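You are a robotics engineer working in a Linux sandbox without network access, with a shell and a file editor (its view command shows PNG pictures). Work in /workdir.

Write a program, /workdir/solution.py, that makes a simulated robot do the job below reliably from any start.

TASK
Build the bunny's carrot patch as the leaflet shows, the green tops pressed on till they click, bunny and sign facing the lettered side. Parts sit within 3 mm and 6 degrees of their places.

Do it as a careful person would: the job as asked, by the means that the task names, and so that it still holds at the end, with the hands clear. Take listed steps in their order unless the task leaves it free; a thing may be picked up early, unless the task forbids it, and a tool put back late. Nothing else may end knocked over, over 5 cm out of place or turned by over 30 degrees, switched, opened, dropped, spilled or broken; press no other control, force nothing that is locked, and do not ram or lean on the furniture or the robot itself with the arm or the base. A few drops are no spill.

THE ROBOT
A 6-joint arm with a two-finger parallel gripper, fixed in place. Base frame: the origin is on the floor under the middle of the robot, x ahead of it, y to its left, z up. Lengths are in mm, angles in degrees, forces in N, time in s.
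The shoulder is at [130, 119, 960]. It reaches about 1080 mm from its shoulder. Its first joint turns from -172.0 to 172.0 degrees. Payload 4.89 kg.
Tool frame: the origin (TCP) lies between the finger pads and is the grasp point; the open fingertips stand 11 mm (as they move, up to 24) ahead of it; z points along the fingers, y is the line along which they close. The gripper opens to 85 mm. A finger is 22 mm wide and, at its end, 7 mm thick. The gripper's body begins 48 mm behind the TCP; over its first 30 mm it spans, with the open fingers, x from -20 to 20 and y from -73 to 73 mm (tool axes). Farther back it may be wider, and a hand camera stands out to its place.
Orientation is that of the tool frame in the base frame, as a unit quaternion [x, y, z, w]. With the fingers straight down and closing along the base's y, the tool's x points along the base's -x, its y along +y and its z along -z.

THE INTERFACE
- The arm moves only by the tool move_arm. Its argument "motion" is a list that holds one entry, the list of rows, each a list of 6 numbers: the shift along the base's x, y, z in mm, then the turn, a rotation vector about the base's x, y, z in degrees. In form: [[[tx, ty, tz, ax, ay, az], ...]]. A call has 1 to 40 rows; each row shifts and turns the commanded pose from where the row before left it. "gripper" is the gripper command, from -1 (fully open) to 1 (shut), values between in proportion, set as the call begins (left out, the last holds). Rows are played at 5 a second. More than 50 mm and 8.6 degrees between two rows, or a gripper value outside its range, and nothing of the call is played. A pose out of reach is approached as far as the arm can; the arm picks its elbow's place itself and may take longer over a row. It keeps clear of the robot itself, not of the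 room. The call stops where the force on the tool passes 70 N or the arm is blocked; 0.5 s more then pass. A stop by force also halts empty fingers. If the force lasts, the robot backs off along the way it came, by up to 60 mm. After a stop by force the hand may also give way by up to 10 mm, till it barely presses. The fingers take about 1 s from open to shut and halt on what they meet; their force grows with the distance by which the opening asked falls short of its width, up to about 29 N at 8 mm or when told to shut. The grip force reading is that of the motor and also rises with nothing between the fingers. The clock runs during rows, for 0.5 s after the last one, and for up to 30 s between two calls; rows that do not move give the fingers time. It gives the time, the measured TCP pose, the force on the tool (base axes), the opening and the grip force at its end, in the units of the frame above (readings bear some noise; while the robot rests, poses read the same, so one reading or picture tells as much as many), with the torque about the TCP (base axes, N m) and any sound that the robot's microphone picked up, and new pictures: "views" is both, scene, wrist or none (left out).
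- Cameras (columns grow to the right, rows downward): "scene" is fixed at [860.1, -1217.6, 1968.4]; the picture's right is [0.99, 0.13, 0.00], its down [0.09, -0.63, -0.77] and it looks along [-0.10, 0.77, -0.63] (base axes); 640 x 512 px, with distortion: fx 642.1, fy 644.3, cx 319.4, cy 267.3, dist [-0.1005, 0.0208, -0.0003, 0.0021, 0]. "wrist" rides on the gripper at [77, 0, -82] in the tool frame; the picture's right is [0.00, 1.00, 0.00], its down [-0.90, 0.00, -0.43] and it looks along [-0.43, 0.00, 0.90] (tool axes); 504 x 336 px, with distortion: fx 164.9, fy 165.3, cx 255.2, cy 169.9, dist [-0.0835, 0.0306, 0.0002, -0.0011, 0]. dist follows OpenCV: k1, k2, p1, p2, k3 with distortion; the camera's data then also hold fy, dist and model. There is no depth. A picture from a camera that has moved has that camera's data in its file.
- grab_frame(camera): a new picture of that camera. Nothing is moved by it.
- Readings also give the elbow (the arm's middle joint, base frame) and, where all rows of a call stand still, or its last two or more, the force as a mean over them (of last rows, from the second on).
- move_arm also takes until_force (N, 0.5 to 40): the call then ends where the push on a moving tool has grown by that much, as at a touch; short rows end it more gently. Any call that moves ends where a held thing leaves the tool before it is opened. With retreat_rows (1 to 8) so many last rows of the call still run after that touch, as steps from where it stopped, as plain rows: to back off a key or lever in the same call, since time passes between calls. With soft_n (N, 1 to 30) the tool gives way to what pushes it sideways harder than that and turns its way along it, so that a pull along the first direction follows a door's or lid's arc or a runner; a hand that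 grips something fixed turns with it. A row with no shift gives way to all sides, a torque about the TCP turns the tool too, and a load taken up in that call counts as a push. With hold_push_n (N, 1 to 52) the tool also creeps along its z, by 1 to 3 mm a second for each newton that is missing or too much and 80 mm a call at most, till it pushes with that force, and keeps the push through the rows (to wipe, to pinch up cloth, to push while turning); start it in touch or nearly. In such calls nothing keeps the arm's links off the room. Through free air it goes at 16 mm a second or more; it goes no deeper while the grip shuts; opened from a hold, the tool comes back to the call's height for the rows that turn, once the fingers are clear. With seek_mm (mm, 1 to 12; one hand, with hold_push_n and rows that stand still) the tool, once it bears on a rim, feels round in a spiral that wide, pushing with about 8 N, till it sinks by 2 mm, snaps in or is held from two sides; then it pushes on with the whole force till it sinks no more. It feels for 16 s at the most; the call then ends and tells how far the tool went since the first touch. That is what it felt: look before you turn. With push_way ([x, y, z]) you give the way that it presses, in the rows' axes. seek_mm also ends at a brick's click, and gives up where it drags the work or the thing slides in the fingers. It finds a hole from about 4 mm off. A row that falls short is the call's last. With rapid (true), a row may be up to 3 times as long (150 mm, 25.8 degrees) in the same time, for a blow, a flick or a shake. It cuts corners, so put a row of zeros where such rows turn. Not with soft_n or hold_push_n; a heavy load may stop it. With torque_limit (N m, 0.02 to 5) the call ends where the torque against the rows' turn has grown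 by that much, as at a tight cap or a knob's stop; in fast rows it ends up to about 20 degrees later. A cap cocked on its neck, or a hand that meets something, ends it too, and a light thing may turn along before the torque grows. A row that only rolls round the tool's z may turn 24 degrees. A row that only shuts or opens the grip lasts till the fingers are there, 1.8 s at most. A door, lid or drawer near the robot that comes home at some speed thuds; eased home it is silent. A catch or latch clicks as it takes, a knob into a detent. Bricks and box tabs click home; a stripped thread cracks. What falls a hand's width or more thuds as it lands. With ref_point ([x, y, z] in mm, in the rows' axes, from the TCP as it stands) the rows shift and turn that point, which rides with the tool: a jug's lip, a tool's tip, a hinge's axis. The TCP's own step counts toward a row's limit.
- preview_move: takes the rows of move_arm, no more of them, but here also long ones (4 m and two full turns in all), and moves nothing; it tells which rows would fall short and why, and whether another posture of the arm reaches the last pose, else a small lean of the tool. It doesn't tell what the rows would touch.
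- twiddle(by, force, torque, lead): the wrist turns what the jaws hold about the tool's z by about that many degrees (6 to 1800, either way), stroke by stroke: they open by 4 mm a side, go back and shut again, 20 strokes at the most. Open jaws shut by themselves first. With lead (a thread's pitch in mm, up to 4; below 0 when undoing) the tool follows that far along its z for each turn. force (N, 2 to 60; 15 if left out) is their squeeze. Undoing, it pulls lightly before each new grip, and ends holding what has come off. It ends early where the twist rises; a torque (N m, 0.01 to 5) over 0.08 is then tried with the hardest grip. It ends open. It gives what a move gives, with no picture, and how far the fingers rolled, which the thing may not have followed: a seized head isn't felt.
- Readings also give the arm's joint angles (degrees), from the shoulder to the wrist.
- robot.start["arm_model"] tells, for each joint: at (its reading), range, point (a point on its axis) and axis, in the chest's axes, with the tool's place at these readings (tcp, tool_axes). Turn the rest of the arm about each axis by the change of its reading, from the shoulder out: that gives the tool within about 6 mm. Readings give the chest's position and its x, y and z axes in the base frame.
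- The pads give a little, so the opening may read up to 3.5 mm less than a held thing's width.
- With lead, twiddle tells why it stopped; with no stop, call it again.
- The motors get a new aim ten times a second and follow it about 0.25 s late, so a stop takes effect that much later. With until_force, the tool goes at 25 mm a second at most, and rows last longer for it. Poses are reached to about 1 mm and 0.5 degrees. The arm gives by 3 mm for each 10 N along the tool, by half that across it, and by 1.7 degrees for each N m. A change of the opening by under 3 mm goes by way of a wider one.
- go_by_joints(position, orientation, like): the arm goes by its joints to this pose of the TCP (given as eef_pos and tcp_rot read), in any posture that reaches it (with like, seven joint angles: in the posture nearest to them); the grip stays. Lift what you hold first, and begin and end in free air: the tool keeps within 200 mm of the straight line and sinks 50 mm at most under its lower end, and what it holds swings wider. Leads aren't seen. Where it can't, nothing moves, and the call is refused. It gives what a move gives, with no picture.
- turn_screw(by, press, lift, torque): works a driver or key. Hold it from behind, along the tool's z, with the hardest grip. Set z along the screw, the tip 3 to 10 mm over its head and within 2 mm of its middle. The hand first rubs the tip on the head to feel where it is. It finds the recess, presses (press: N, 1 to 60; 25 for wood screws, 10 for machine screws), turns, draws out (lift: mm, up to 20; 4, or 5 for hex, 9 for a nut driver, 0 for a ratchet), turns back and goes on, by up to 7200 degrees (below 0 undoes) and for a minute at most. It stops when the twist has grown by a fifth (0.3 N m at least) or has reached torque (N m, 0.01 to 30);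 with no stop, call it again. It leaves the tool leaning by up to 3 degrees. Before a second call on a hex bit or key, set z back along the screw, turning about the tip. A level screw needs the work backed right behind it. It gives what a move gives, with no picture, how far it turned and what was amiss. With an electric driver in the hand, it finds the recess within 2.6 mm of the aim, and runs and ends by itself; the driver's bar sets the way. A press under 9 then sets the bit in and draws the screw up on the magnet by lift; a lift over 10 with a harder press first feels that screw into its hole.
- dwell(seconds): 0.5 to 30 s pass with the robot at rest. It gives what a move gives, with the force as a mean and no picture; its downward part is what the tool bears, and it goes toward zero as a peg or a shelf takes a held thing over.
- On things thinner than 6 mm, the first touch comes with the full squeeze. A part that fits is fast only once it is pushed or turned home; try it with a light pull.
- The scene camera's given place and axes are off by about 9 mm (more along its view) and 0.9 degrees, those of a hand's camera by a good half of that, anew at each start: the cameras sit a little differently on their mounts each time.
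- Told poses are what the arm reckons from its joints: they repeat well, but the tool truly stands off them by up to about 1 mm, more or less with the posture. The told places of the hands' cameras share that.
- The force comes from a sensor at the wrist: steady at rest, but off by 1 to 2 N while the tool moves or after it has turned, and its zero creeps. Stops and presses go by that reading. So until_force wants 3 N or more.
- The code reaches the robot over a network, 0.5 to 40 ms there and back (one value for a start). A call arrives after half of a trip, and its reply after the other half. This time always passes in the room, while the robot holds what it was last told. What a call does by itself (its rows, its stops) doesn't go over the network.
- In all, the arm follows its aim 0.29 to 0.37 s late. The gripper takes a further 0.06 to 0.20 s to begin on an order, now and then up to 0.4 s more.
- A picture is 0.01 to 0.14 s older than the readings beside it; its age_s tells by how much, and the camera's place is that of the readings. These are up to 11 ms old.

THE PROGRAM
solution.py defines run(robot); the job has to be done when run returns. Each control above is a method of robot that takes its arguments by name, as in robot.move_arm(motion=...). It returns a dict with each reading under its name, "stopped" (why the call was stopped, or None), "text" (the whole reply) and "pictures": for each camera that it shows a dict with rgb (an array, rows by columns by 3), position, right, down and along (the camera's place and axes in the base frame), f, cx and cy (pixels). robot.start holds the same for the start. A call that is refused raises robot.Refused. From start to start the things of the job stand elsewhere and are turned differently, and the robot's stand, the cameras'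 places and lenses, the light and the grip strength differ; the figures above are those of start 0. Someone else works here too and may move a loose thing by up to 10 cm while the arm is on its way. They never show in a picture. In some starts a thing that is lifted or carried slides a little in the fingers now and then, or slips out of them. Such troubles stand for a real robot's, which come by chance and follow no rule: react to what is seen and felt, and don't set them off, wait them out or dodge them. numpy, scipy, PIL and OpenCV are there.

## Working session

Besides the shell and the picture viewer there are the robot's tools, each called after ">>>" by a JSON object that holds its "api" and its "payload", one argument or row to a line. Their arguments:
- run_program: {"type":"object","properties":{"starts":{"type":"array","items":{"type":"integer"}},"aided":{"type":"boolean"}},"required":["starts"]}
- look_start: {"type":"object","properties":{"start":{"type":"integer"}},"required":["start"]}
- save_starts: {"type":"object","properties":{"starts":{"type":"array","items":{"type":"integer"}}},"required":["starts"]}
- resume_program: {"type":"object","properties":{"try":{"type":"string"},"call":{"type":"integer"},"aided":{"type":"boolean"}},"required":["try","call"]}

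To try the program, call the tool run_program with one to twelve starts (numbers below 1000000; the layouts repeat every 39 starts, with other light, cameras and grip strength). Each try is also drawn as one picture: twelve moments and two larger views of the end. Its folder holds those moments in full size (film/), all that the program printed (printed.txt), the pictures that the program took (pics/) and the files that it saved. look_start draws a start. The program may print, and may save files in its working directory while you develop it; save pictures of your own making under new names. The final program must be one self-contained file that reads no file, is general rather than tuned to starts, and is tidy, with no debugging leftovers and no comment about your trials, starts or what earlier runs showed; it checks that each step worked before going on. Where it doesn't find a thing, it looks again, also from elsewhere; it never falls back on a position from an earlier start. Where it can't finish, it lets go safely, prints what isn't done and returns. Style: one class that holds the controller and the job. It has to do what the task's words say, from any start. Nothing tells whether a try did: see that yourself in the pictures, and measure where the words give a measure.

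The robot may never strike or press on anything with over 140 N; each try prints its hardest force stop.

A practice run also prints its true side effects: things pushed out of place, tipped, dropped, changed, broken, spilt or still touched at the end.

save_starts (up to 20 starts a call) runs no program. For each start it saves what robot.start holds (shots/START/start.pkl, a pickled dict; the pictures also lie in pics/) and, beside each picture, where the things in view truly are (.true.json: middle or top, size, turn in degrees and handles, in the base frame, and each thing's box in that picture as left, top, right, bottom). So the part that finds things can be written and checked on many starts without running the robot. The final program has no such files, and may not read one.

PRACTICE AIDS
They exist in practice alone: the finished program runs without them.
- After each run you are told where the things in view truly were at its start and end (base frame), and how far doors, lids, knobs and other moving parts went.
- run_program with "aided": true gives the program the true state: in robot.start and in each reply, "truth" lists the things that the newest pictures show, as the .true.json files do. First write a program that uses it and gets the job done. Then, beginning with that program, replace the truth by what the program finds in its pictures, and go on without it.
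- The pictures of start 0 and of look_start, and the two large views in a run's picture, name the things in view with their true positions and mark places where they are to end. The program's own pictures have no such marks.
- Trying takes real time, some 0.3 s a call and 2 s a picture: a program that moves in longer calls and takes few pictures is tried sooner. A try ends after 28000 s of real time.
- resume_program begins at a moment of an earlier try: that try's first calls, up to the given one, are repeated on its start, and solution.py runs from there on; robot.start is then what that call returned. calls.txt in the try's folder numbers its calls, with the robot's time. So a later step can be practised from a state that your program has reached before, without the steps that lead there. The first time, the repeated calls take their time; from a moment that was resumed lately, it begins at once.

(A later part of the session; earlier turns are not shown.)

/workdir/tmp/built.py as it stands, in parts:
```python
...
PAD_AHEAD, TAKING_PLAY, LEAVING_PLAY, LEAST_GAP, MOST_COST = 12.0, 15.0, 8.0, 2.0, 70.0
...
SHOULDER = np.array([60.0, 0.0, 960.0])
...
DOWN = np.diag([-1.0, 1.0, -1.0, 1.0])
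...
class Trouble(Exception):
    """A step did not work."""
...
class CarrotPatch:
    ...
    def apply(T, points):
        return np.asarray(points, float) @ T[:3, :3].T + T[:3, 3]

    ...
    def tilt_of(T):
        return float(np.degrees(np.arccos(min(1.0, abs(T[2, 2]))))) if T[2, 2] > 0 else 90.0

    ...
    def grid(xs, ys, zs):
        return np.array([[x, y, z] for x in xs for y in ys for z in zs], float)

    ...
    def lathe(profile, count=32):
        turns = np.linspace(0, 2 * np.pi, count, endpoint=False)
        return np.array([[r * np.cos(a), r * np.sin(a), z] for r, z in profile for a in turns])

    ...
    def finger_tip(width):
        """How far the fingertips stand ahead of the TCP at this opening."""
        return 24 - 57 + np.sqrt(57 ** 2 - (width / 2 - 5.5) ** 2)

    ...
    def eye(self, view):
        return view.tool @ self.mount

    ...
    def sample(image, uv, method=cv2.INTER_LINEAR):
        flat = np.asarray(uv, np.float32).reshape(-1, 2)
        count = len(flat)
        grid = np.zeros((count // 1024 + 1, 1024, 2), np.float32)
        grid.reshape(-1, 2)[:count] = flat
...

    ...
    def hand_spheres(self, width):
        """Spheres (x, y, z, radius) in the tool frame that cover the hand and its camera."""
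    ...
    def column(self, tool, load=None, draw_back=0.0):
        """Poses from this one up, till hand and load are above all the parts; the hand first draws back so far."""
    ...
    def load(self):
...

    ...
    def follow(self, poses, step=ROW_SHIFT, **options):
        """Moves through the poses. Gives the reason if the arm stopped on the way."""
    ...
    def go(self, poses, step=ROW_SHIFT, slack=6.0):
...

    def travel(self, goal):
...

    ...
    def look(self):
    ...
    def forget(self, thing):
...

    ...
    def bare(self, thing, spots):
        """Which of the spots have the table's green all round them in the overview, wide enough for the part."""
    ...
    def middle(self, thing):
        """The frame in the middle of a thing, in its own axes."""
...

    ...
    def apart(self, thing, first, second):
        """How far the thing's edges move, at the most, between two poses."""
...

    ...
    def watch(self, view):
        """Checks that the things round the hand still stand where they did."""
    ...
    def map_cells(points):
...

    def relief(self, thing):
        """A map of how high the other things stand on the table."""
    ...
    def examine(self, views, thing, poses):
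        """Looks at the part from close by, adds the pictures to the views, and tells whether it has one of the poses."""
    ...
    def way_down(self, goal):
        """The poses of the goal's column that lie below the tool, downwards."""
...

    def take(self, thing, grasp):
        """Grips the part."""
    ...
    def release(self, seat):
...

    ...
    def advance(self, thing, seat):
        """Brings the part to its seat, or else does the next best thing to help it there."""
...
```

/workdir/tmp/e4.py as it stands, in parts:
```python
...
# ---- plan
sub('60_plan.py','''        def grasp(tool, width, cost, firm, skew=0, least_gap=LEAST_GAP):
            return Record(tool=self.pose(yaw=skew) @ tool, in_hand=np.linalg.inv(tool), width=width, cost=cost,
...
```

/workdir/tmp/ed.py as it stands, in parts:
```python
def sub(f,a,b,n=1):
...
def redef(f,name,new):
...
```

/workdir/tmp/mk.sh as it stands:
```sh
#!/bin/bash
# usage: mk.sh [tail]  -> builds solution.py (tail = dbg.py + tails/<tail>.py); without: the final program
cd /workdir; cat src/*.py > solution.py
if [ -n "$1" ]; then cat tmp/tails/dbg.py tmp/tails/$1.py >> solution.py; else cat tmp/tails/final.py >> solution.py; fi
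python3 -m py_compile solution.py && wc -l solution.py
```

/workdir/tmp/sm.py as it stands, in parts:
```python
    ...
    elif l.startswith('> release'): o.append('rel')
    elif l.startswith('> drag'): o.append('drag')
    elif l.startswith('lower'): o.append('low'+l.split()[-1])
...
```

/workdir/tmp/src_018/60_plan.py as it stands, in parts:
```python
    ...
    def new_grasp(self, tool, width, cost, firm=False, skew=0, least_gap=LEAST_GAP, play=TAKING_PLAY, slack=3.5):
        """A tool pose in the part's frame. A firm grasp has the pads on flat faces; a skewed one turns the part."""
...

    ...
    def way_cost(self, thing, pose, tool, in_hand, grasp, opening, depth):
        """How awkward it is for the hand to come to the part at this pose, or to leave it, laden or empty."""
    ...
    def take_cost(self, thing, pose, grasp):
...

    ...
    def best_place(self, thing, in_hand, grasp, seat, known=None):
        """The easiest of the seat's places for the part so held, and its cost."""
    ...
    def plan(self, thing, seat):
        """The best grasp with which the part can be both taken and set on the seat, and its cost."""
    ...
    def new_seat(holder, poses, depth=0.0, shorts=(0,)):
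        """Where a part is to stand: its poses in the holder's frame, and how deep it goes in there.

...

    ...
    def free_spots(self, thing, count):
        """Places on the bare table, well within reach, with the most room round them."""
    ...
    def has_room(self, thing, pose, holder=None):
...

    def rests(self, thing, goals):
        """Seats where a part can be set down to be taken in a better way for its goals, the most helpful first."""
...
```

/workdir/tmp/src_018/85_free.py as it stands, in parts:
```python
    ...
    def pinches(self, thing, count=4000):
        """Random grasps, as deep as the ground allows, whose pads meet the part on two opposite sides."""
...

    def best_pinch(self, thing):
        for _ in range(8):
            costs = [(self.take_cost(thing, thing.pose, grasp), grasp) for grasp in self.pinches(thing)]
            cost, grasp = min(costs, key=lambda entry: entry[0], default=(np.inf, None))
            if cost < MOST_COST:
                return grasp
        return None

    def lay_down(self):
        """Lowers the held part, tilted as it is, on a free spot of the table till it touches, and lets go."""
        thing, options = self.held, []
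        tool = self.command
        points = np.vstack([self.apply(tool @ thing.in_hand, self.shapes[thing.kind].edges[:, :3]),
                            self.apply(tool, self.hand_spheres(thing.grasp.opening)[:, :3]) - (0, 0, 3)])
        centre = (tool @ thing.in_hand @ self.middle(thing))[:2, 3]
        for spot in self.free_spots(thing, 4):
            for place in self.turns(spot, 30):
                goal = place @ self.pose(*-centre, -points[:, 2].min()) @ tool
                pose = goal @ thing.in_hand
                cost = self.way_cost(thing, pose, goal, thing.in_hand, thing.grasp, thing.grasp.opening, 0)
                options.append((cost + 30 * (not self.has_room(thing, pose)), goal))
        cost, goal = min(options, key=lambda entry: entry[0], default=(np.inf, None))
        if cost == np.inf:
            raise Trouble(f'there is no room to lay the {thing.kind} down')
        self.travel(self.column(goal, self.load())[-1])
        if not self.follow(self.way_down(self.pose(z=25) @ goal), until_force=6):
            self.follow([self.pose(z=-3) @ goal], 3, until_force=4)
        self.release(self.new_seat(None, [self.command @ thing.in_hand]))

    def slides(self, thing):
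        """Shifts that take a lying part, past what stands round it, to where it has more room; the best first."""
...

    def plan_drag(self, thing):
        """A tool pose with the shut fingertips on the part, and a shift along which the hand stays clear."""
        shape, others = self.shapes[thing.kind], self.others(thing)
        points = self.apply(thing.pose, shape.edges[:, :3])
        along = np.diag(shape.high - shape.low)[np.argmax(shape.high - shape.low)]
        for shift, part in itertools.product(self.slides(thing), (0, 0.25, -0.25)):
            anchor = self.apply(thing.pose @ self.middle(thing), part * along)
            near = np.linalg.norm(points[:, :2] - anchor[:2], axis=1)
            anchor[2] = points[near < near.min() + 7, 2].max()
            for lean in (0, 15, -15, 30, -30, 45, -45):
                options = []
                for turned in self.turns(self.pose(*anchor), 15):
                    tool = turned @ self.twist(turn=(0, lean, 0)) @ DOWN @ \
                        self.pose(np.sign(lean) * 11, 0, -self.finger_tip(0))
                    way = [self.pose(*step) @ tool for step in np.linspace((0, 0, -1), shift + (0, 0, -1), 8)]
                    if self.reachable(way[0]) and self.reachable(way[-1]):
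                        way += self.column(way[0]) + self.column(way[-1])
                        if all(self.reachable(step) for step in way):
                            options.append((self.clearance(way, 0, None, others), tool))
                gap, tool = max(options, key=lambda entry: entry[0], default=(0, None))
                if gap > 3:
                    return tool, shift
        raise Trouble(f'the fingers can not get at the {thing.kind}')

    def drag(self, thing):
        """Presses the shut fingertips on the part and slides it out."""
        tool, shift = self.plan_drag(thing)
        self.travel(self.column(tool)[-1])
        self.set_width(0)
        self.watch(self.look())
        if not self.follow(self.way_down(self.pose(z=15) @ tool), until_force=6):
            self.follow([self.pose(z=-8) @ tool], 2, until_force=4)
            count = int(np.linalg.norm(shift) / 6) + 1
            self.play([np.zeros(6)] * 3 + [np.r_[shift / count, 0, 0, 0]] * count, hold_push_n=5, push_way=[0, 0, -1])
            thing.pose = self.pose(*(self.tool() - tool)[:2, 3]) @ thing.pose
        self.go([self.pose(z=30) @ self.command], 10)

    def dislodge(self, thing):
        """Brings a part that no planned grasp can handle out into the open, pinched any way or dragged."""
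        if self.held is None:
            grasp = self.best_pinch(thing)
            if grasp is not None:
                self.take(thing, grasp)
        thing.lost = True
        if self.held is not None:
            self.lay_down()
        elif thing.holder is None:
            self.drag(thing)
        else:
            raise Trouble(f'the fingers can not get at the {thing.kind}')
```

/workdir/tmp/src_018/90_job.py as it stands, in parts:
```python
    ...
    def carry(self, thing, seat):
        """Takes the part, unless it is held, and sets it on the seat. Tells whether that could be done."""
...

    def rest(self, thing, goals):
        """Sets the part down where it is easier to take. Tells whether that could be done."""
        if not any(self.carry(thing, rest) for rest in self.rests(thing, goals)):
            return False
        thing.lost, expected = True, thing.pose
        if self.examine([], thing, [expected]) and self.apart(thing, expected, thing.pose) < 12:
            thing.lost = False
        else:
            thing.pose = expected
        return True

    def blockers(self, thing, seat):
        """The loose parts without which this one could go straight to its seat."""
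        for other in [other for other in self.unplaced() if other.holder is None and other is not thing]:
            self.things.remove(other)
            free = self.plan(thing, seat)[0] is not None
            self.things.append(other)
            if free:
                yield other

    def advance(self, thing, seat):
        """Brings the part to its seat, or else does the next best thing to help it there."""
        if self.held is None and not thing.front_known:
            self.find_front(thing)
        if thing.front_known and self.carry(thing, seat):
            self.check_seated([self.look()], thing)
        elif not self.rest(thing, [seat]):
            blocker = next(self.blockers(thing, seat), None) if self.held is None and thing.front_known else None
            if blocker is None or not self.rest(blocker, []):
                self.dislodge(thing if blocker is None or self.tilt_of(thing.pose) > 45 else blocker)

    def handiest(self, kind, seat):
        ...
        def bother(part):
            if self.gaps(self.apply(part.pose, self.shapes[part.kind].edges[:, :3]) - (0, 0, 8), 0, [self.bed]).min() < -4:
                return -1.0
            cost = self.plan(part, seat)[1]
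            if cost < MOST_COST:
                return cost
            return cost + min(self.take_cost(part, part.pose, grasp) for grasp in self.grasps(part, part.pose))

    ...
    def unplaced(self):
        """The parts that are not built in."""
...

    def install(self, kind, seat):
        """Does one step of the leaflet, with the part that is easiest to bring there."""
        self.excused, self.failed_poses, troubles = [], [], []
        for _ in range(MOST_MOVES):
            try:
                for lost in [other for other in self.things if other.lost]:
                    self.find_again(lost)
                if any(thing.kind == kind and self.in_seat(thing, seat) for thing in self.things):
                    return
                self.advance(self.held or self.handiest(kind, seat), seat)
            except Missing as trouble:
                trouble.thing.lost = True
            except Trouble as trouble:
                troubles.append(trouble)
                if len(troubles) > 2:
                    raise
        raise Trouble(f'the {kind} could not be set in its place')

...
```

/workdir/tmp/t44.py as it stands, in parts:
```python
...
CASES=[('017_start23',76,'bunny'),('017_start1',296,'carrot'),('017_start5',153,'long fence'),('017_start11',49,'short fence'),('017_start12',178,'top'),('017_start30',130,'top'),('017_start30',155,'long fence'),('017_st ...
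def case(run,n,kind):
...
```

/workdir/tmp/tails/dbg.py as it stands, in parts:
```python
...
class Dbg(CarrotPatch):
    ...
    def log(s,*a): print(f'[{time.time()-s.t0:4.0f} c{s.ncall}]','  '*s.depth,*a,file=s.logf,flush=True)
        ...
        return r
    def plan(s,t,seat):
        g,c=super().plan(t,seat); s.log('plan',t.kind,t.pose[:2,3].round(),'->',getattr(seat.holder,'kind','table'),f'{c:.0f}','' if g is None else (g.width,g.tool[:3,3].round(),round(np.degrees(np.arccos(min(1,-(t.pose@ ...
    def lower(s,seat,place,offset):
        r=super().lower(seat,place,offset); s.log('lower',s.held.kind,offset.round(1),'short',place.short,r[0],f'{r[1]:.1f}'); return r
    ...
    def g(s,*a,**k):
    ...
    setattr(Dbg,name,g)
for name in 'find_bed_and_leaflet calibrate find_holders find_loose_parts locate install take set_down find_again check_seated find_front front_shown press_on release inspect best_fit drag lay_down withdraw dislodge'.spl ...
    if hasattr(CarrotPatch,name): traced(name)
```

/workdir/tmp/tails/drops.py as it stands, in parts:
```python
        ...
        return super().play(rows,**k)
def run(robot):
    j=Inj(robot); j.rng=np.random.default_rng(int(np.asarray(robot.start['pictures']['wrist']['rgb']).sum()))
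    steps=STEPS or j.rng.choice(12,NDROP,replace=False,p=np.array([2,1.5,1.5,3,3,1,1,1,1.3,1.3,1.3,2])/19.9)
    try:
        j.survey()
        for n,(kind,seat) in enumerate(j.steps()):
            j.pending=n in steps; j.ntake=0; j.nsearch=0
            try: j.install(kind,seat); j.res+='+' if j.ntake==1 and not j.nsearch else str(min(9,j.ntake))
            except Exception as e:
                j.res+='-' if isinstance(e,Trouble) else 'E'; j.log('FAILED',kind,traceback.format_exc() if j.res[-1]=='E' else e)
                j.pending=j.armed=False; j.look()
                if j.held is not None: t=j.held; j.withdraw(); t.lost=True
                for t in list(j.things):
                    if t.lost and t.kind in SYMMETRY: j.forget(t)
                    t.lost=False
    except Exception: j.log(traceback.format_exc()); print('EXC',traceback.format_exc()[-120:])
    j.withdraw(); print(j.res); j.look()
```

```bash
cd /workdir; cat tmp/ed.py; cat > tmp/e5.py <<'E'
from ed import *
redef('85_free.py','pinches','''    def pinches(self, thing, count=40000):
        """Random grasps, as deep as the ground allows, whose pads meet the part on two opposite sides."""
        edges, grasps = self.shapes[thing.kind].edges, []
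        points, heights = self.apply(thing.pose, edges[::len(edges) // 500 + 1, :3]), self.relief(thing)
        angles = self.random.uniform((0, -24, -62), (360, 24, 62), (count, 3))
        turns = Rotation.from_euler('ZXY', angles, degrees=True).as_matrix() @ DOWN[:3, :3]
        for turn, anchor, depth in zip(turns, self.random.choice(points, count), self.random.uniform(4, 30, count)):
            x, y, z = ((points - anchor) @ turn).T
            near = (np.abs(x) < 11) & (z < depth)
            tips = anchor + self.grid((-11, 11), (y[near].min() - 11, y[near].max() + 11), (depth,)) @ turn.T
            ground = self.table + self.sample(heights, self.map_cells(tips), cv2.INTER_NEAREST)
            depth -= max(0.0, np.max(ground + 0.5 - tips[:, 2])) / -turn[2, 2]
            between, beside = (np.abs(x) < 11) & (z < depth - 1.5), (np.abs(x) < 15) & (z < depth + 2.5)
            if between.sum() < 4 or z[np.abs(x) < 24].min() < depth - 50:
                continue
            low, high = y[between].min(), y[between].max()
            first, second = (np.c_[x, z][between & (np.abs(y - end) < 0.6)] for end in (low, high))
            askew = np.linalg.norm(first[:, None] - second, axis=2).min() / max(high - low, 1)
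            swell = max(low - y[beside].min(), y[beside].max() - high)
            if 5 < high - low < 70 and askew < 0.35 and swell < 1.2:
                tool = np.eye(4)
                tool[:3] = np.c_[turn, anchor + turn @ (0, (low + high) / 2, depth - self.finger_tip(high - low))]
                bite = depth - max(first[:, 1].min(), second[:, 1].min())
                cost = 40 * askew + 5 * swell + 3 * max(0.0, 6 - bite) + np.linalg.norm(anchor - points.mean(0)) / 10
                grasps.append(self.new_grasp(np.linalg.inv(thing.pose) @ tool, high - low, cost, least_gap=-0.5,
                                             play=7, slack=3 + (high - low) / 4))
        return sorted(grasps, key=lambda entry: entry.cost)
''')
redef('85_free.py','best_pinch','''    def neighbours(self, thing):
        """The loose parts close round this one, the nearest first."""
        points = self.apply(thing.pose, self.shapes[thing.kind].edges[:, :3])
        gaps = {self.gaps(points, 0, [other]).min(): other for other in self.strays(thing)}
        return [gaps[gap] for gap in sorted(gaps) if gap < 70]

    def underside(self):
        """Points of the held part and of the hand, opened, that may come down on the table."""
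        return np.vstack([self.apply(self.command @ self.held.in_hand, self.shapes[self.held.kind].edges[:, :3]),
                          self.apply(self.command, self.hand_spheres(self.held.grasp.opening)[:, :3]) - (0, 0, 3)])

    def put_down(self):
        """Lowers the held part, tilted as it is, till it touches, and lets go."""
        thing, goal = self.held, self.pose(z=self.table - self.underside()[:, 2].min()) @ self.command
        if not self.follow(self.way_down(self.pose(z=25) @ goal), until_force=6):
            self.follow([self.pose(z=-3) @ goal], 3, until_force=4)
        thing.lost = True
        self.release(self.new_seat(None, [self.command @ thing.in_hand]))
''')
redef('85_free.py','lay_down','''    def lay_down(self):
        """Puts the held part down on a free spot of the table."""
        thing, options = self.held, []
        centre = (self.command @ thing.in_hand @ self.middle(thing))[:2, 3]
        at_origin = self.pose(*-centre, -self.underside()[:, 2].min()) @ self.command
        for spot in self.free_spots(thing, 4):
            for goal in self.turns(spot, 30) @ at_origin:
                pose = goal @ thing.in_hand
                cost = self.way_cost(thing, pose, goal, thing.in_hand, thing.grasp, thing.grasp.opening, 0)
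                options.append((cost + 30 * (not self.has_room(thing, pose)), goal))
        cost, goal = min(options, key=lambda entry: entry[0], default=(np.inf, None))
        if cost < np.inf:
            self.travel(self.column(goal, self.load())[-1])
        self.put_down()
''')
redef('85_free.py','dislodge','''    def dislodge(self, thing):
        """Helps a part that no usual grasp can take: pinches it any way, clears the ground round it, or drags it."""
        grasp = self.plan(thing, None, self.pinches(thing))[0]
        if grasp is not None:
            self.take(thing, grasp)
            self.lay_down()
        elif not any(self.rest(other, []) for other in self.neighbours(thing)):
            if thing.holder is not None:
                raise Trouble(f'the fingers can not get at the {thing.kind}')
            self.drag(thing)
''')
sub('85_free.py','''        self.watch(self.look())
        if not''','''        self.watch(self.look())
        thing.lost = True
        if not''')
redef('60_plan.py','plan','''    def plan(self, thing, seat, grasps=None):
        """The best grasp with which the part can be taken and, if there is a seat, set on it; and its cost."""
        best, best_cost, known = None, MOST_COST, {}
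        for grasp in self.grasps(thing, thing.pose) if grasps is None else grasps:
            if grasp.cost >= best_cost:
                break
            cost = self.take_cost(thing, thing.pose, grasp)
            if cost < best_cost and seat is not None:
                cost += self.best_place(thing, grasp.in_hand, grasp, seat, known)[1]
            if cost < best_cost:
                best, best_cost = grasp, cost
        return best, best_cost
''')
redef('90_job.py','rest','''    def rest(self, thing, goals):
        """Sets the part down where it is easier to take. Tells whether that could be done."""
        if any(self.carry(thing, rest) for rest in self.rests(thing, goals)):
            thing.lost, expected = True, thing.pose
            if self.examine([], thing, [expected]) and self.apart(thing, expected, thing.pose) < 12:
                thing.lost = False
            else:
                thing.pose = expected
        elif self.held is not None:
            self.lay_down()
        else:
            return False
        return True

    def strays(self, thing):
        """The other parts that stand or lie free."""
        return [other for other in self.unplaced() if other.holder is None and other is not thing]
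''')
sub('90_job.py',"for other in [other for other in self.unplaced() if other.holder is None and other is not thing]:","for other in self.strays(thing):")
sub('90_job.py',"if self.held is None and thing.front_known else None","if thing.front_known else None")
sub('90_job.py','''                for lost in [other''','''                if self.held is not None and self.held.kind != kind:
                    self.lay_down()
                for lost in [other''')
sub('90_job.py','''        if self.held is not None:
            with contextlib.suppress(Trouble):
                self.lay_down()
''','''        for let_go in (self.lay_down, self.put_down):
            with contextlib.suppress(Trouble):
                if self.held is not None:
                    let_go()
''')
sub('90_job.py',"return cost + min(self.take_cost(part, part.pose, grasp) for grasp in self.grasps(part, part.pose))","return cost + self.plan(part, None)[1]")
sub('90_job.py','''            if cost < MOST_COST:
                return cost
            return cost + self.plan(part, None)[1]''','''            return cost if cost < MOST_COST else cost + self.plan(part, None)[1]''')
E
cd tmp; python3 e5.py
cat > t45.py <<'E'
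from t44 import *
j,S,t=case(*CASES[0])
print([(o.kind,o.pose[:2,3]) for o in j.neighbours(t)])
for rep in range(5):
    if rep==1: j.forget([o for o in j.things if o.kind=='carrot' and o.pose[0,3]>700][0])
    t0=time.time(); P=j.pinches(t); g,c=j.plan(t,None,P)
    print(len(P),round(c),g and (round(g.cost),round(g.width),g.tool[:3,3].round().tolist(),(t.pose@g.tool)[2,:3].round(2).tolist()),f'{time.time()-t0:.0f}s')
E
python3 t45.py
```

```text
def sub(f,a,b,n=1):
    f='/workdir/src/'+f if '/' not in f else '/workdir/'+f
    s=open(f).read(); assert s.count(a)>=1,(f,a); open(f,'w').write(s.replace(a,b) if n==0 else s.replace(a,b,n))
def redef(f,name,new):
    import re
    f='/workdir/src/'+f; s=open(f).read()
    m=re.search(r'^(    @staticmethod\n)?    def '+name+r'\(.*?(?=^    (?:def |@|# ---)|\Z)',s,re.S|re.M); assert m,name
    new=new.strip('\n')+'\n\n' if new.strip() else ''
    s=s[:m.start()]+new+s[m.end():]
    open(f,'w').write(s.rstrip('\n')+'\n')
[('carrot', array([ 714.11, -710.28]))]
2373 70 None 3s
2378 70 None 3s
2452 37 (21, 58, [-3.0, -20.0, 104.0], [0.64, 0.13, -0.76]) 3s
2369 70 None 3s
2336 48 (33, 56, [-6.0, -23.0, 101.0], [0.56, 0.17, -0.81]) 3s
```

```bash
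cd /workdir/tmp; cat > e6.py <<'E'
from ed import *
redef('85_free.py','slides','''    def slides(self, thing, pinches):
        """Shifts that take a lying part, past what stands round it, to where it is easier to take; the best first."""
        edges, heights, before = self.shapes[thing.kind].edges, self.relief(thing), thing.pose
        points = self.apply(before, edges[::len(edges) // 200 + 1, :3])
        room = 2 * cv2.distanceTransform((heights == 0).astype(np.uint8), cv2.DIST_L2, 3) - \\
            2 * cv2.distanceTransform((heights > 0).astype(np.uint8), cv2.DIST_L2, 3)
        walls = self.table + cv2.erode(heights, np.ones((4, 4), np.uint8))
        shifts = self.lathe([(length, 0) for length in (25, 50, 75, 105, 140)], 24)
        ends = shifts + np.r_[points.mean(0)[:2], self.table]
        costs = np.linalg.norm(shifts, axis=1) / 25 + 15 * ~self.bare(thing, ends) + \\
            np.maximum(np.linalg.norm((ends - SHOULDER)[:, :2], axis=1) - 850, 0) / 10
        for k, shift in enumerate(shifts):
            way = points + np.linspace(0, 1, 15)[1:, None, None] * shift
            blocked = (self.sample(walls, self.map_cells(way), cv2.INTER_NEAREST) > way[..., 2] + 4) | \\
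                (self.gaps(way.reshape(-1, 3), 0, [self.leaflet]).reshape(14, -1) < 0)
            costs[k] += 12 * blocked.any(1).sum() - min(self.sample(room, self.map_cells(way[-1])).min(), 28) / 2
        likely = np.argsort(costs)[:50]
        for k in likely:
            thing.pose = self.pose(*shifts[k]) @ before
            costs[k] += self.plan(thing, None, pinches[::2])[1]
        thing.pose = before
        return shifts[likely[np.argsort(costs[likely])[:12]]]
''')
sub('85_free.py','def plan_drag(self, thing):','def plan_drag(self, thing, shifts):')
sub('85_free.py','itertools.product(self.slides(thing),','itertools.product(shifts,')
sub('85_free.py','def drag(self, thing):','def drag(self, thing, shifts):')
sub('85_free.py','self.plan_drag(thing)','self.plan_drag(thing, shifts)')
sub('85_free.py','''        grasp = self.plan(thing, None, self.pinches(thing))[0]
''','''        pinches = self.pinches(thing)
        grasp = self.plan(thing, None, pinches)[0]
''')
sub('85_free.py','self.drag(thing)','self.drag(thing, self.slides(thing, pinches))')
E
python3 e6.py
cat > t45.py <<'E'
from t44 import *
for k in map(int,sys.argv[1:]):
    j,S,t=case(*CASES[k])
    if k==0: j.forget([o for o in j.things if o.kind=='carrot' and o.pose[0,3]>700][0])
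    t0=time.time(); P=j.pinches(t); g,c=j.plan(t,None,P)
    print(k,t.kind,len(P),round(c),g and (round(g.cost),round(g.width),g.tool[:3,3].round().tolist(),(t.pose@g.tool)[2,:3].round(2).tolist()),f'{time.time()-t0:.0f}s',end=' ')
    sh=j.slides(t,P); print(sh[:3,:2].round().tolist(),f'{time.time()-t0:.0f}s',end=' ')
    try: tool,s=j.plan_drag(t,sh); print('drag',s.round(),tool[:3,3].round(),tool[2,:3].round(2),f'{time.time()-t0:.0f}s',flush=True)
    except Trouble: print('no drag',f'{time.time()-t0:.0f}s')
E
timeout 550 python3 t45.py 0 1 2 3 4 5 > o1.txt & timeout 550 python3 t45.py 6 7 8 9 10 > o2.txt; wait; cat o1.txt o2.txt
```

```text
0 bunny 2379 35 (19, 55, [-4.0, -21.0, 102.0], [0.61, 0.12, -0.78]) 3s [[13.0, 48.0], [0.0, 50.0], [0.0, 25.0]] 8s drag [13. 48.  0.] [ 736. -773.  780.] [-0.5   0.   -0.87] 8s
1 carrot 2582 27 (5, 26, [14.0, -8.0, 68.0], [0.27, 0.03, -0.96]) 7s [[-101.0, 27.0], [-105.0, 0.0], [-101.0, -27.0]] 83s drag [-101.   27.    0.] [ 582. -408.  815.] [ 0.  0. -1.] 84s
2 long fence 110 70 None 2s [[0.0, 25.0], [6.0, 24.0], [-6.0, 24.0]] 17s drag [ 0. 25.  0.] [ 481. -258.  769.] [ 0.  0. -1.] 17s
3 short fence 2533 6 (3, 52, [-5.0, 2.0, 26.0], [-0.3, 0.05, -0.95]) 3s [[50.0, 0.0], [48.0, 13.0], [24.0, -6.0]] 30s drag [50.  0.  0.] [ 518. -229.  796.] [ 0.  0. -1.] 30s
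4 top 2193 70 None 4s [[121.0, -70.0], [135.0, -36.0], [-99.0, 99.0]] 35s no drag 126s
5 top 2304 30 (11, 15, [-12.0, 26.0, 43.0], [0.85, 0.06, -0.53]) 5s [[-27.0, 101.0], [-53.0, -91.0], [0.0, 105.0]] 53s drag [-27. 101.   0.] [544. -22. 844.] [ 0.26  0.   -0.97] 53s
6 long fence 274 29 (14, 67, [-69.0, -10.0, 21.0], [-0.55, 0.15, -0.82]) 4s [[25.0, 43.0], [35.0, 35.0], [19.0, 72.0]] 25s drag [25. 43.  0.] [710. 353. 786.] [ 0.  0. -1.] 25s
7 sign 905 5 (5, 31, [41.0, -5.0, 114.0], [0.04, -0.25, -0.97]) 3s [[101.0, 27.0], [91.0, -53.0], [105.0, 0.0]] 7s drag [101.  27.   0.] [ 625. -611.  815.] [ 0.  0. -1.] 8s
8 sign 2298 10 (6, 58, [-0.0, -9.0, 137.0], [0.52, 0.01, -0.85]) 5s [[-140.0, 0.0], [-105.0, 0.0], [-101.0, 27.0]] 47s drag [-140.    0.    0.] [ 474. -453.  801.] [ 0.  0. -1.] 47s
9 carrot 1418 13 (8, 26, [-4.0, 18.0, 74.0], [0.03, -0.15, -0.99]) 8s [[-35.0, 35.0], [-25.0, 43.0], [-13.0, 48.0]] 140s drag [-35.  35.   0.] [ 526. -515.  788.] [ 0.  0. -1.] 141s
10 top 2194 11 (7, 50, [-13.0, -14.0, 26.0], [-0.0, 0.04, -1.0]) 6s [[0.0, 25.0], [-6.0, 24.0], [6.0, 24.0]] 166s drag [ 0. 25.  0.] [ 597. -613.  783.] [ 0.  0. -1.] 166s
```

```bash
cd /workdir; python3 - <<'E'
import sys; sys.path.insert(0,'tmp')
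from ed import *
sub('tmp/tails/drops.py','''def run(robot):''','''    def advance(s,t,seat):
        if s.held is None and t.holder is None and s.tilt_of(t.pose)>45 and not hasattr(t,'tested'):
            t.tested=True
            if s.rng.random()<0.3 and np.linalg.norm(t.pose[:2,3]-SHOULDER[:2])<950 and s.gaps(t.pose[None,:3,3],0,[s.bed])[0]>40:
                s.log('FORCED DRAG'); return s.drag(t,s.slides(t,s.pinches(t,10000)))
        return super().advance(t,seat)
def run(robot):''')
sub('tmp/tails/drops.py','NDROP=5','NDROP=4')
sub('tmp/tails/dbg.py','''def plan(s,t,seat):
        g,c=super().plan(t,seat); s.log(''','''def slides(s,*a):
        s.quiet=True; r=super().slides(*a); s.quiet=False; return r
    quiet=False
    def plan_drag(s,t,sh):
        r=super().plan_drag(t,sh); s.log('DRAG',t.kind,'from',t.pose[:2,3].round(),'by',r[1][:2].round(),r[0][:3,3].round(),r[0][2,:3]); return r
    def plan(s,t,seat,grasps=None):
        g,c=super().plan(t,seat,grasps)
        if not s.quiet: s.log(''')
sub('tmp/tails/dbg.py',"getattr(seat.holder,'kind','table')","('pinch' if grasps is not None else 'none') if seat is None else getattr(seat.holder,'kind','table')")
sub('tmp/tails/dbg.py',"[2,2])))))); return g,c","[2,2]))))))\n        return g,c")
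sub('tmp/tails/dbg.py',"drag lay_down","drag lay_down put_down")
sub('tmp/sm.py',"elif l.startswith('> drag'): o.append('drag')","elif l.startswith('DRAG'): o.append(l[:l.index(']',l.index('by'))+1])\n    elif l.startswith('> lay_down'): o.append('lay')")
E
tmp/mk.sh drops; cp -r src tmp/src_020
```

```text
2197 solution.py
```

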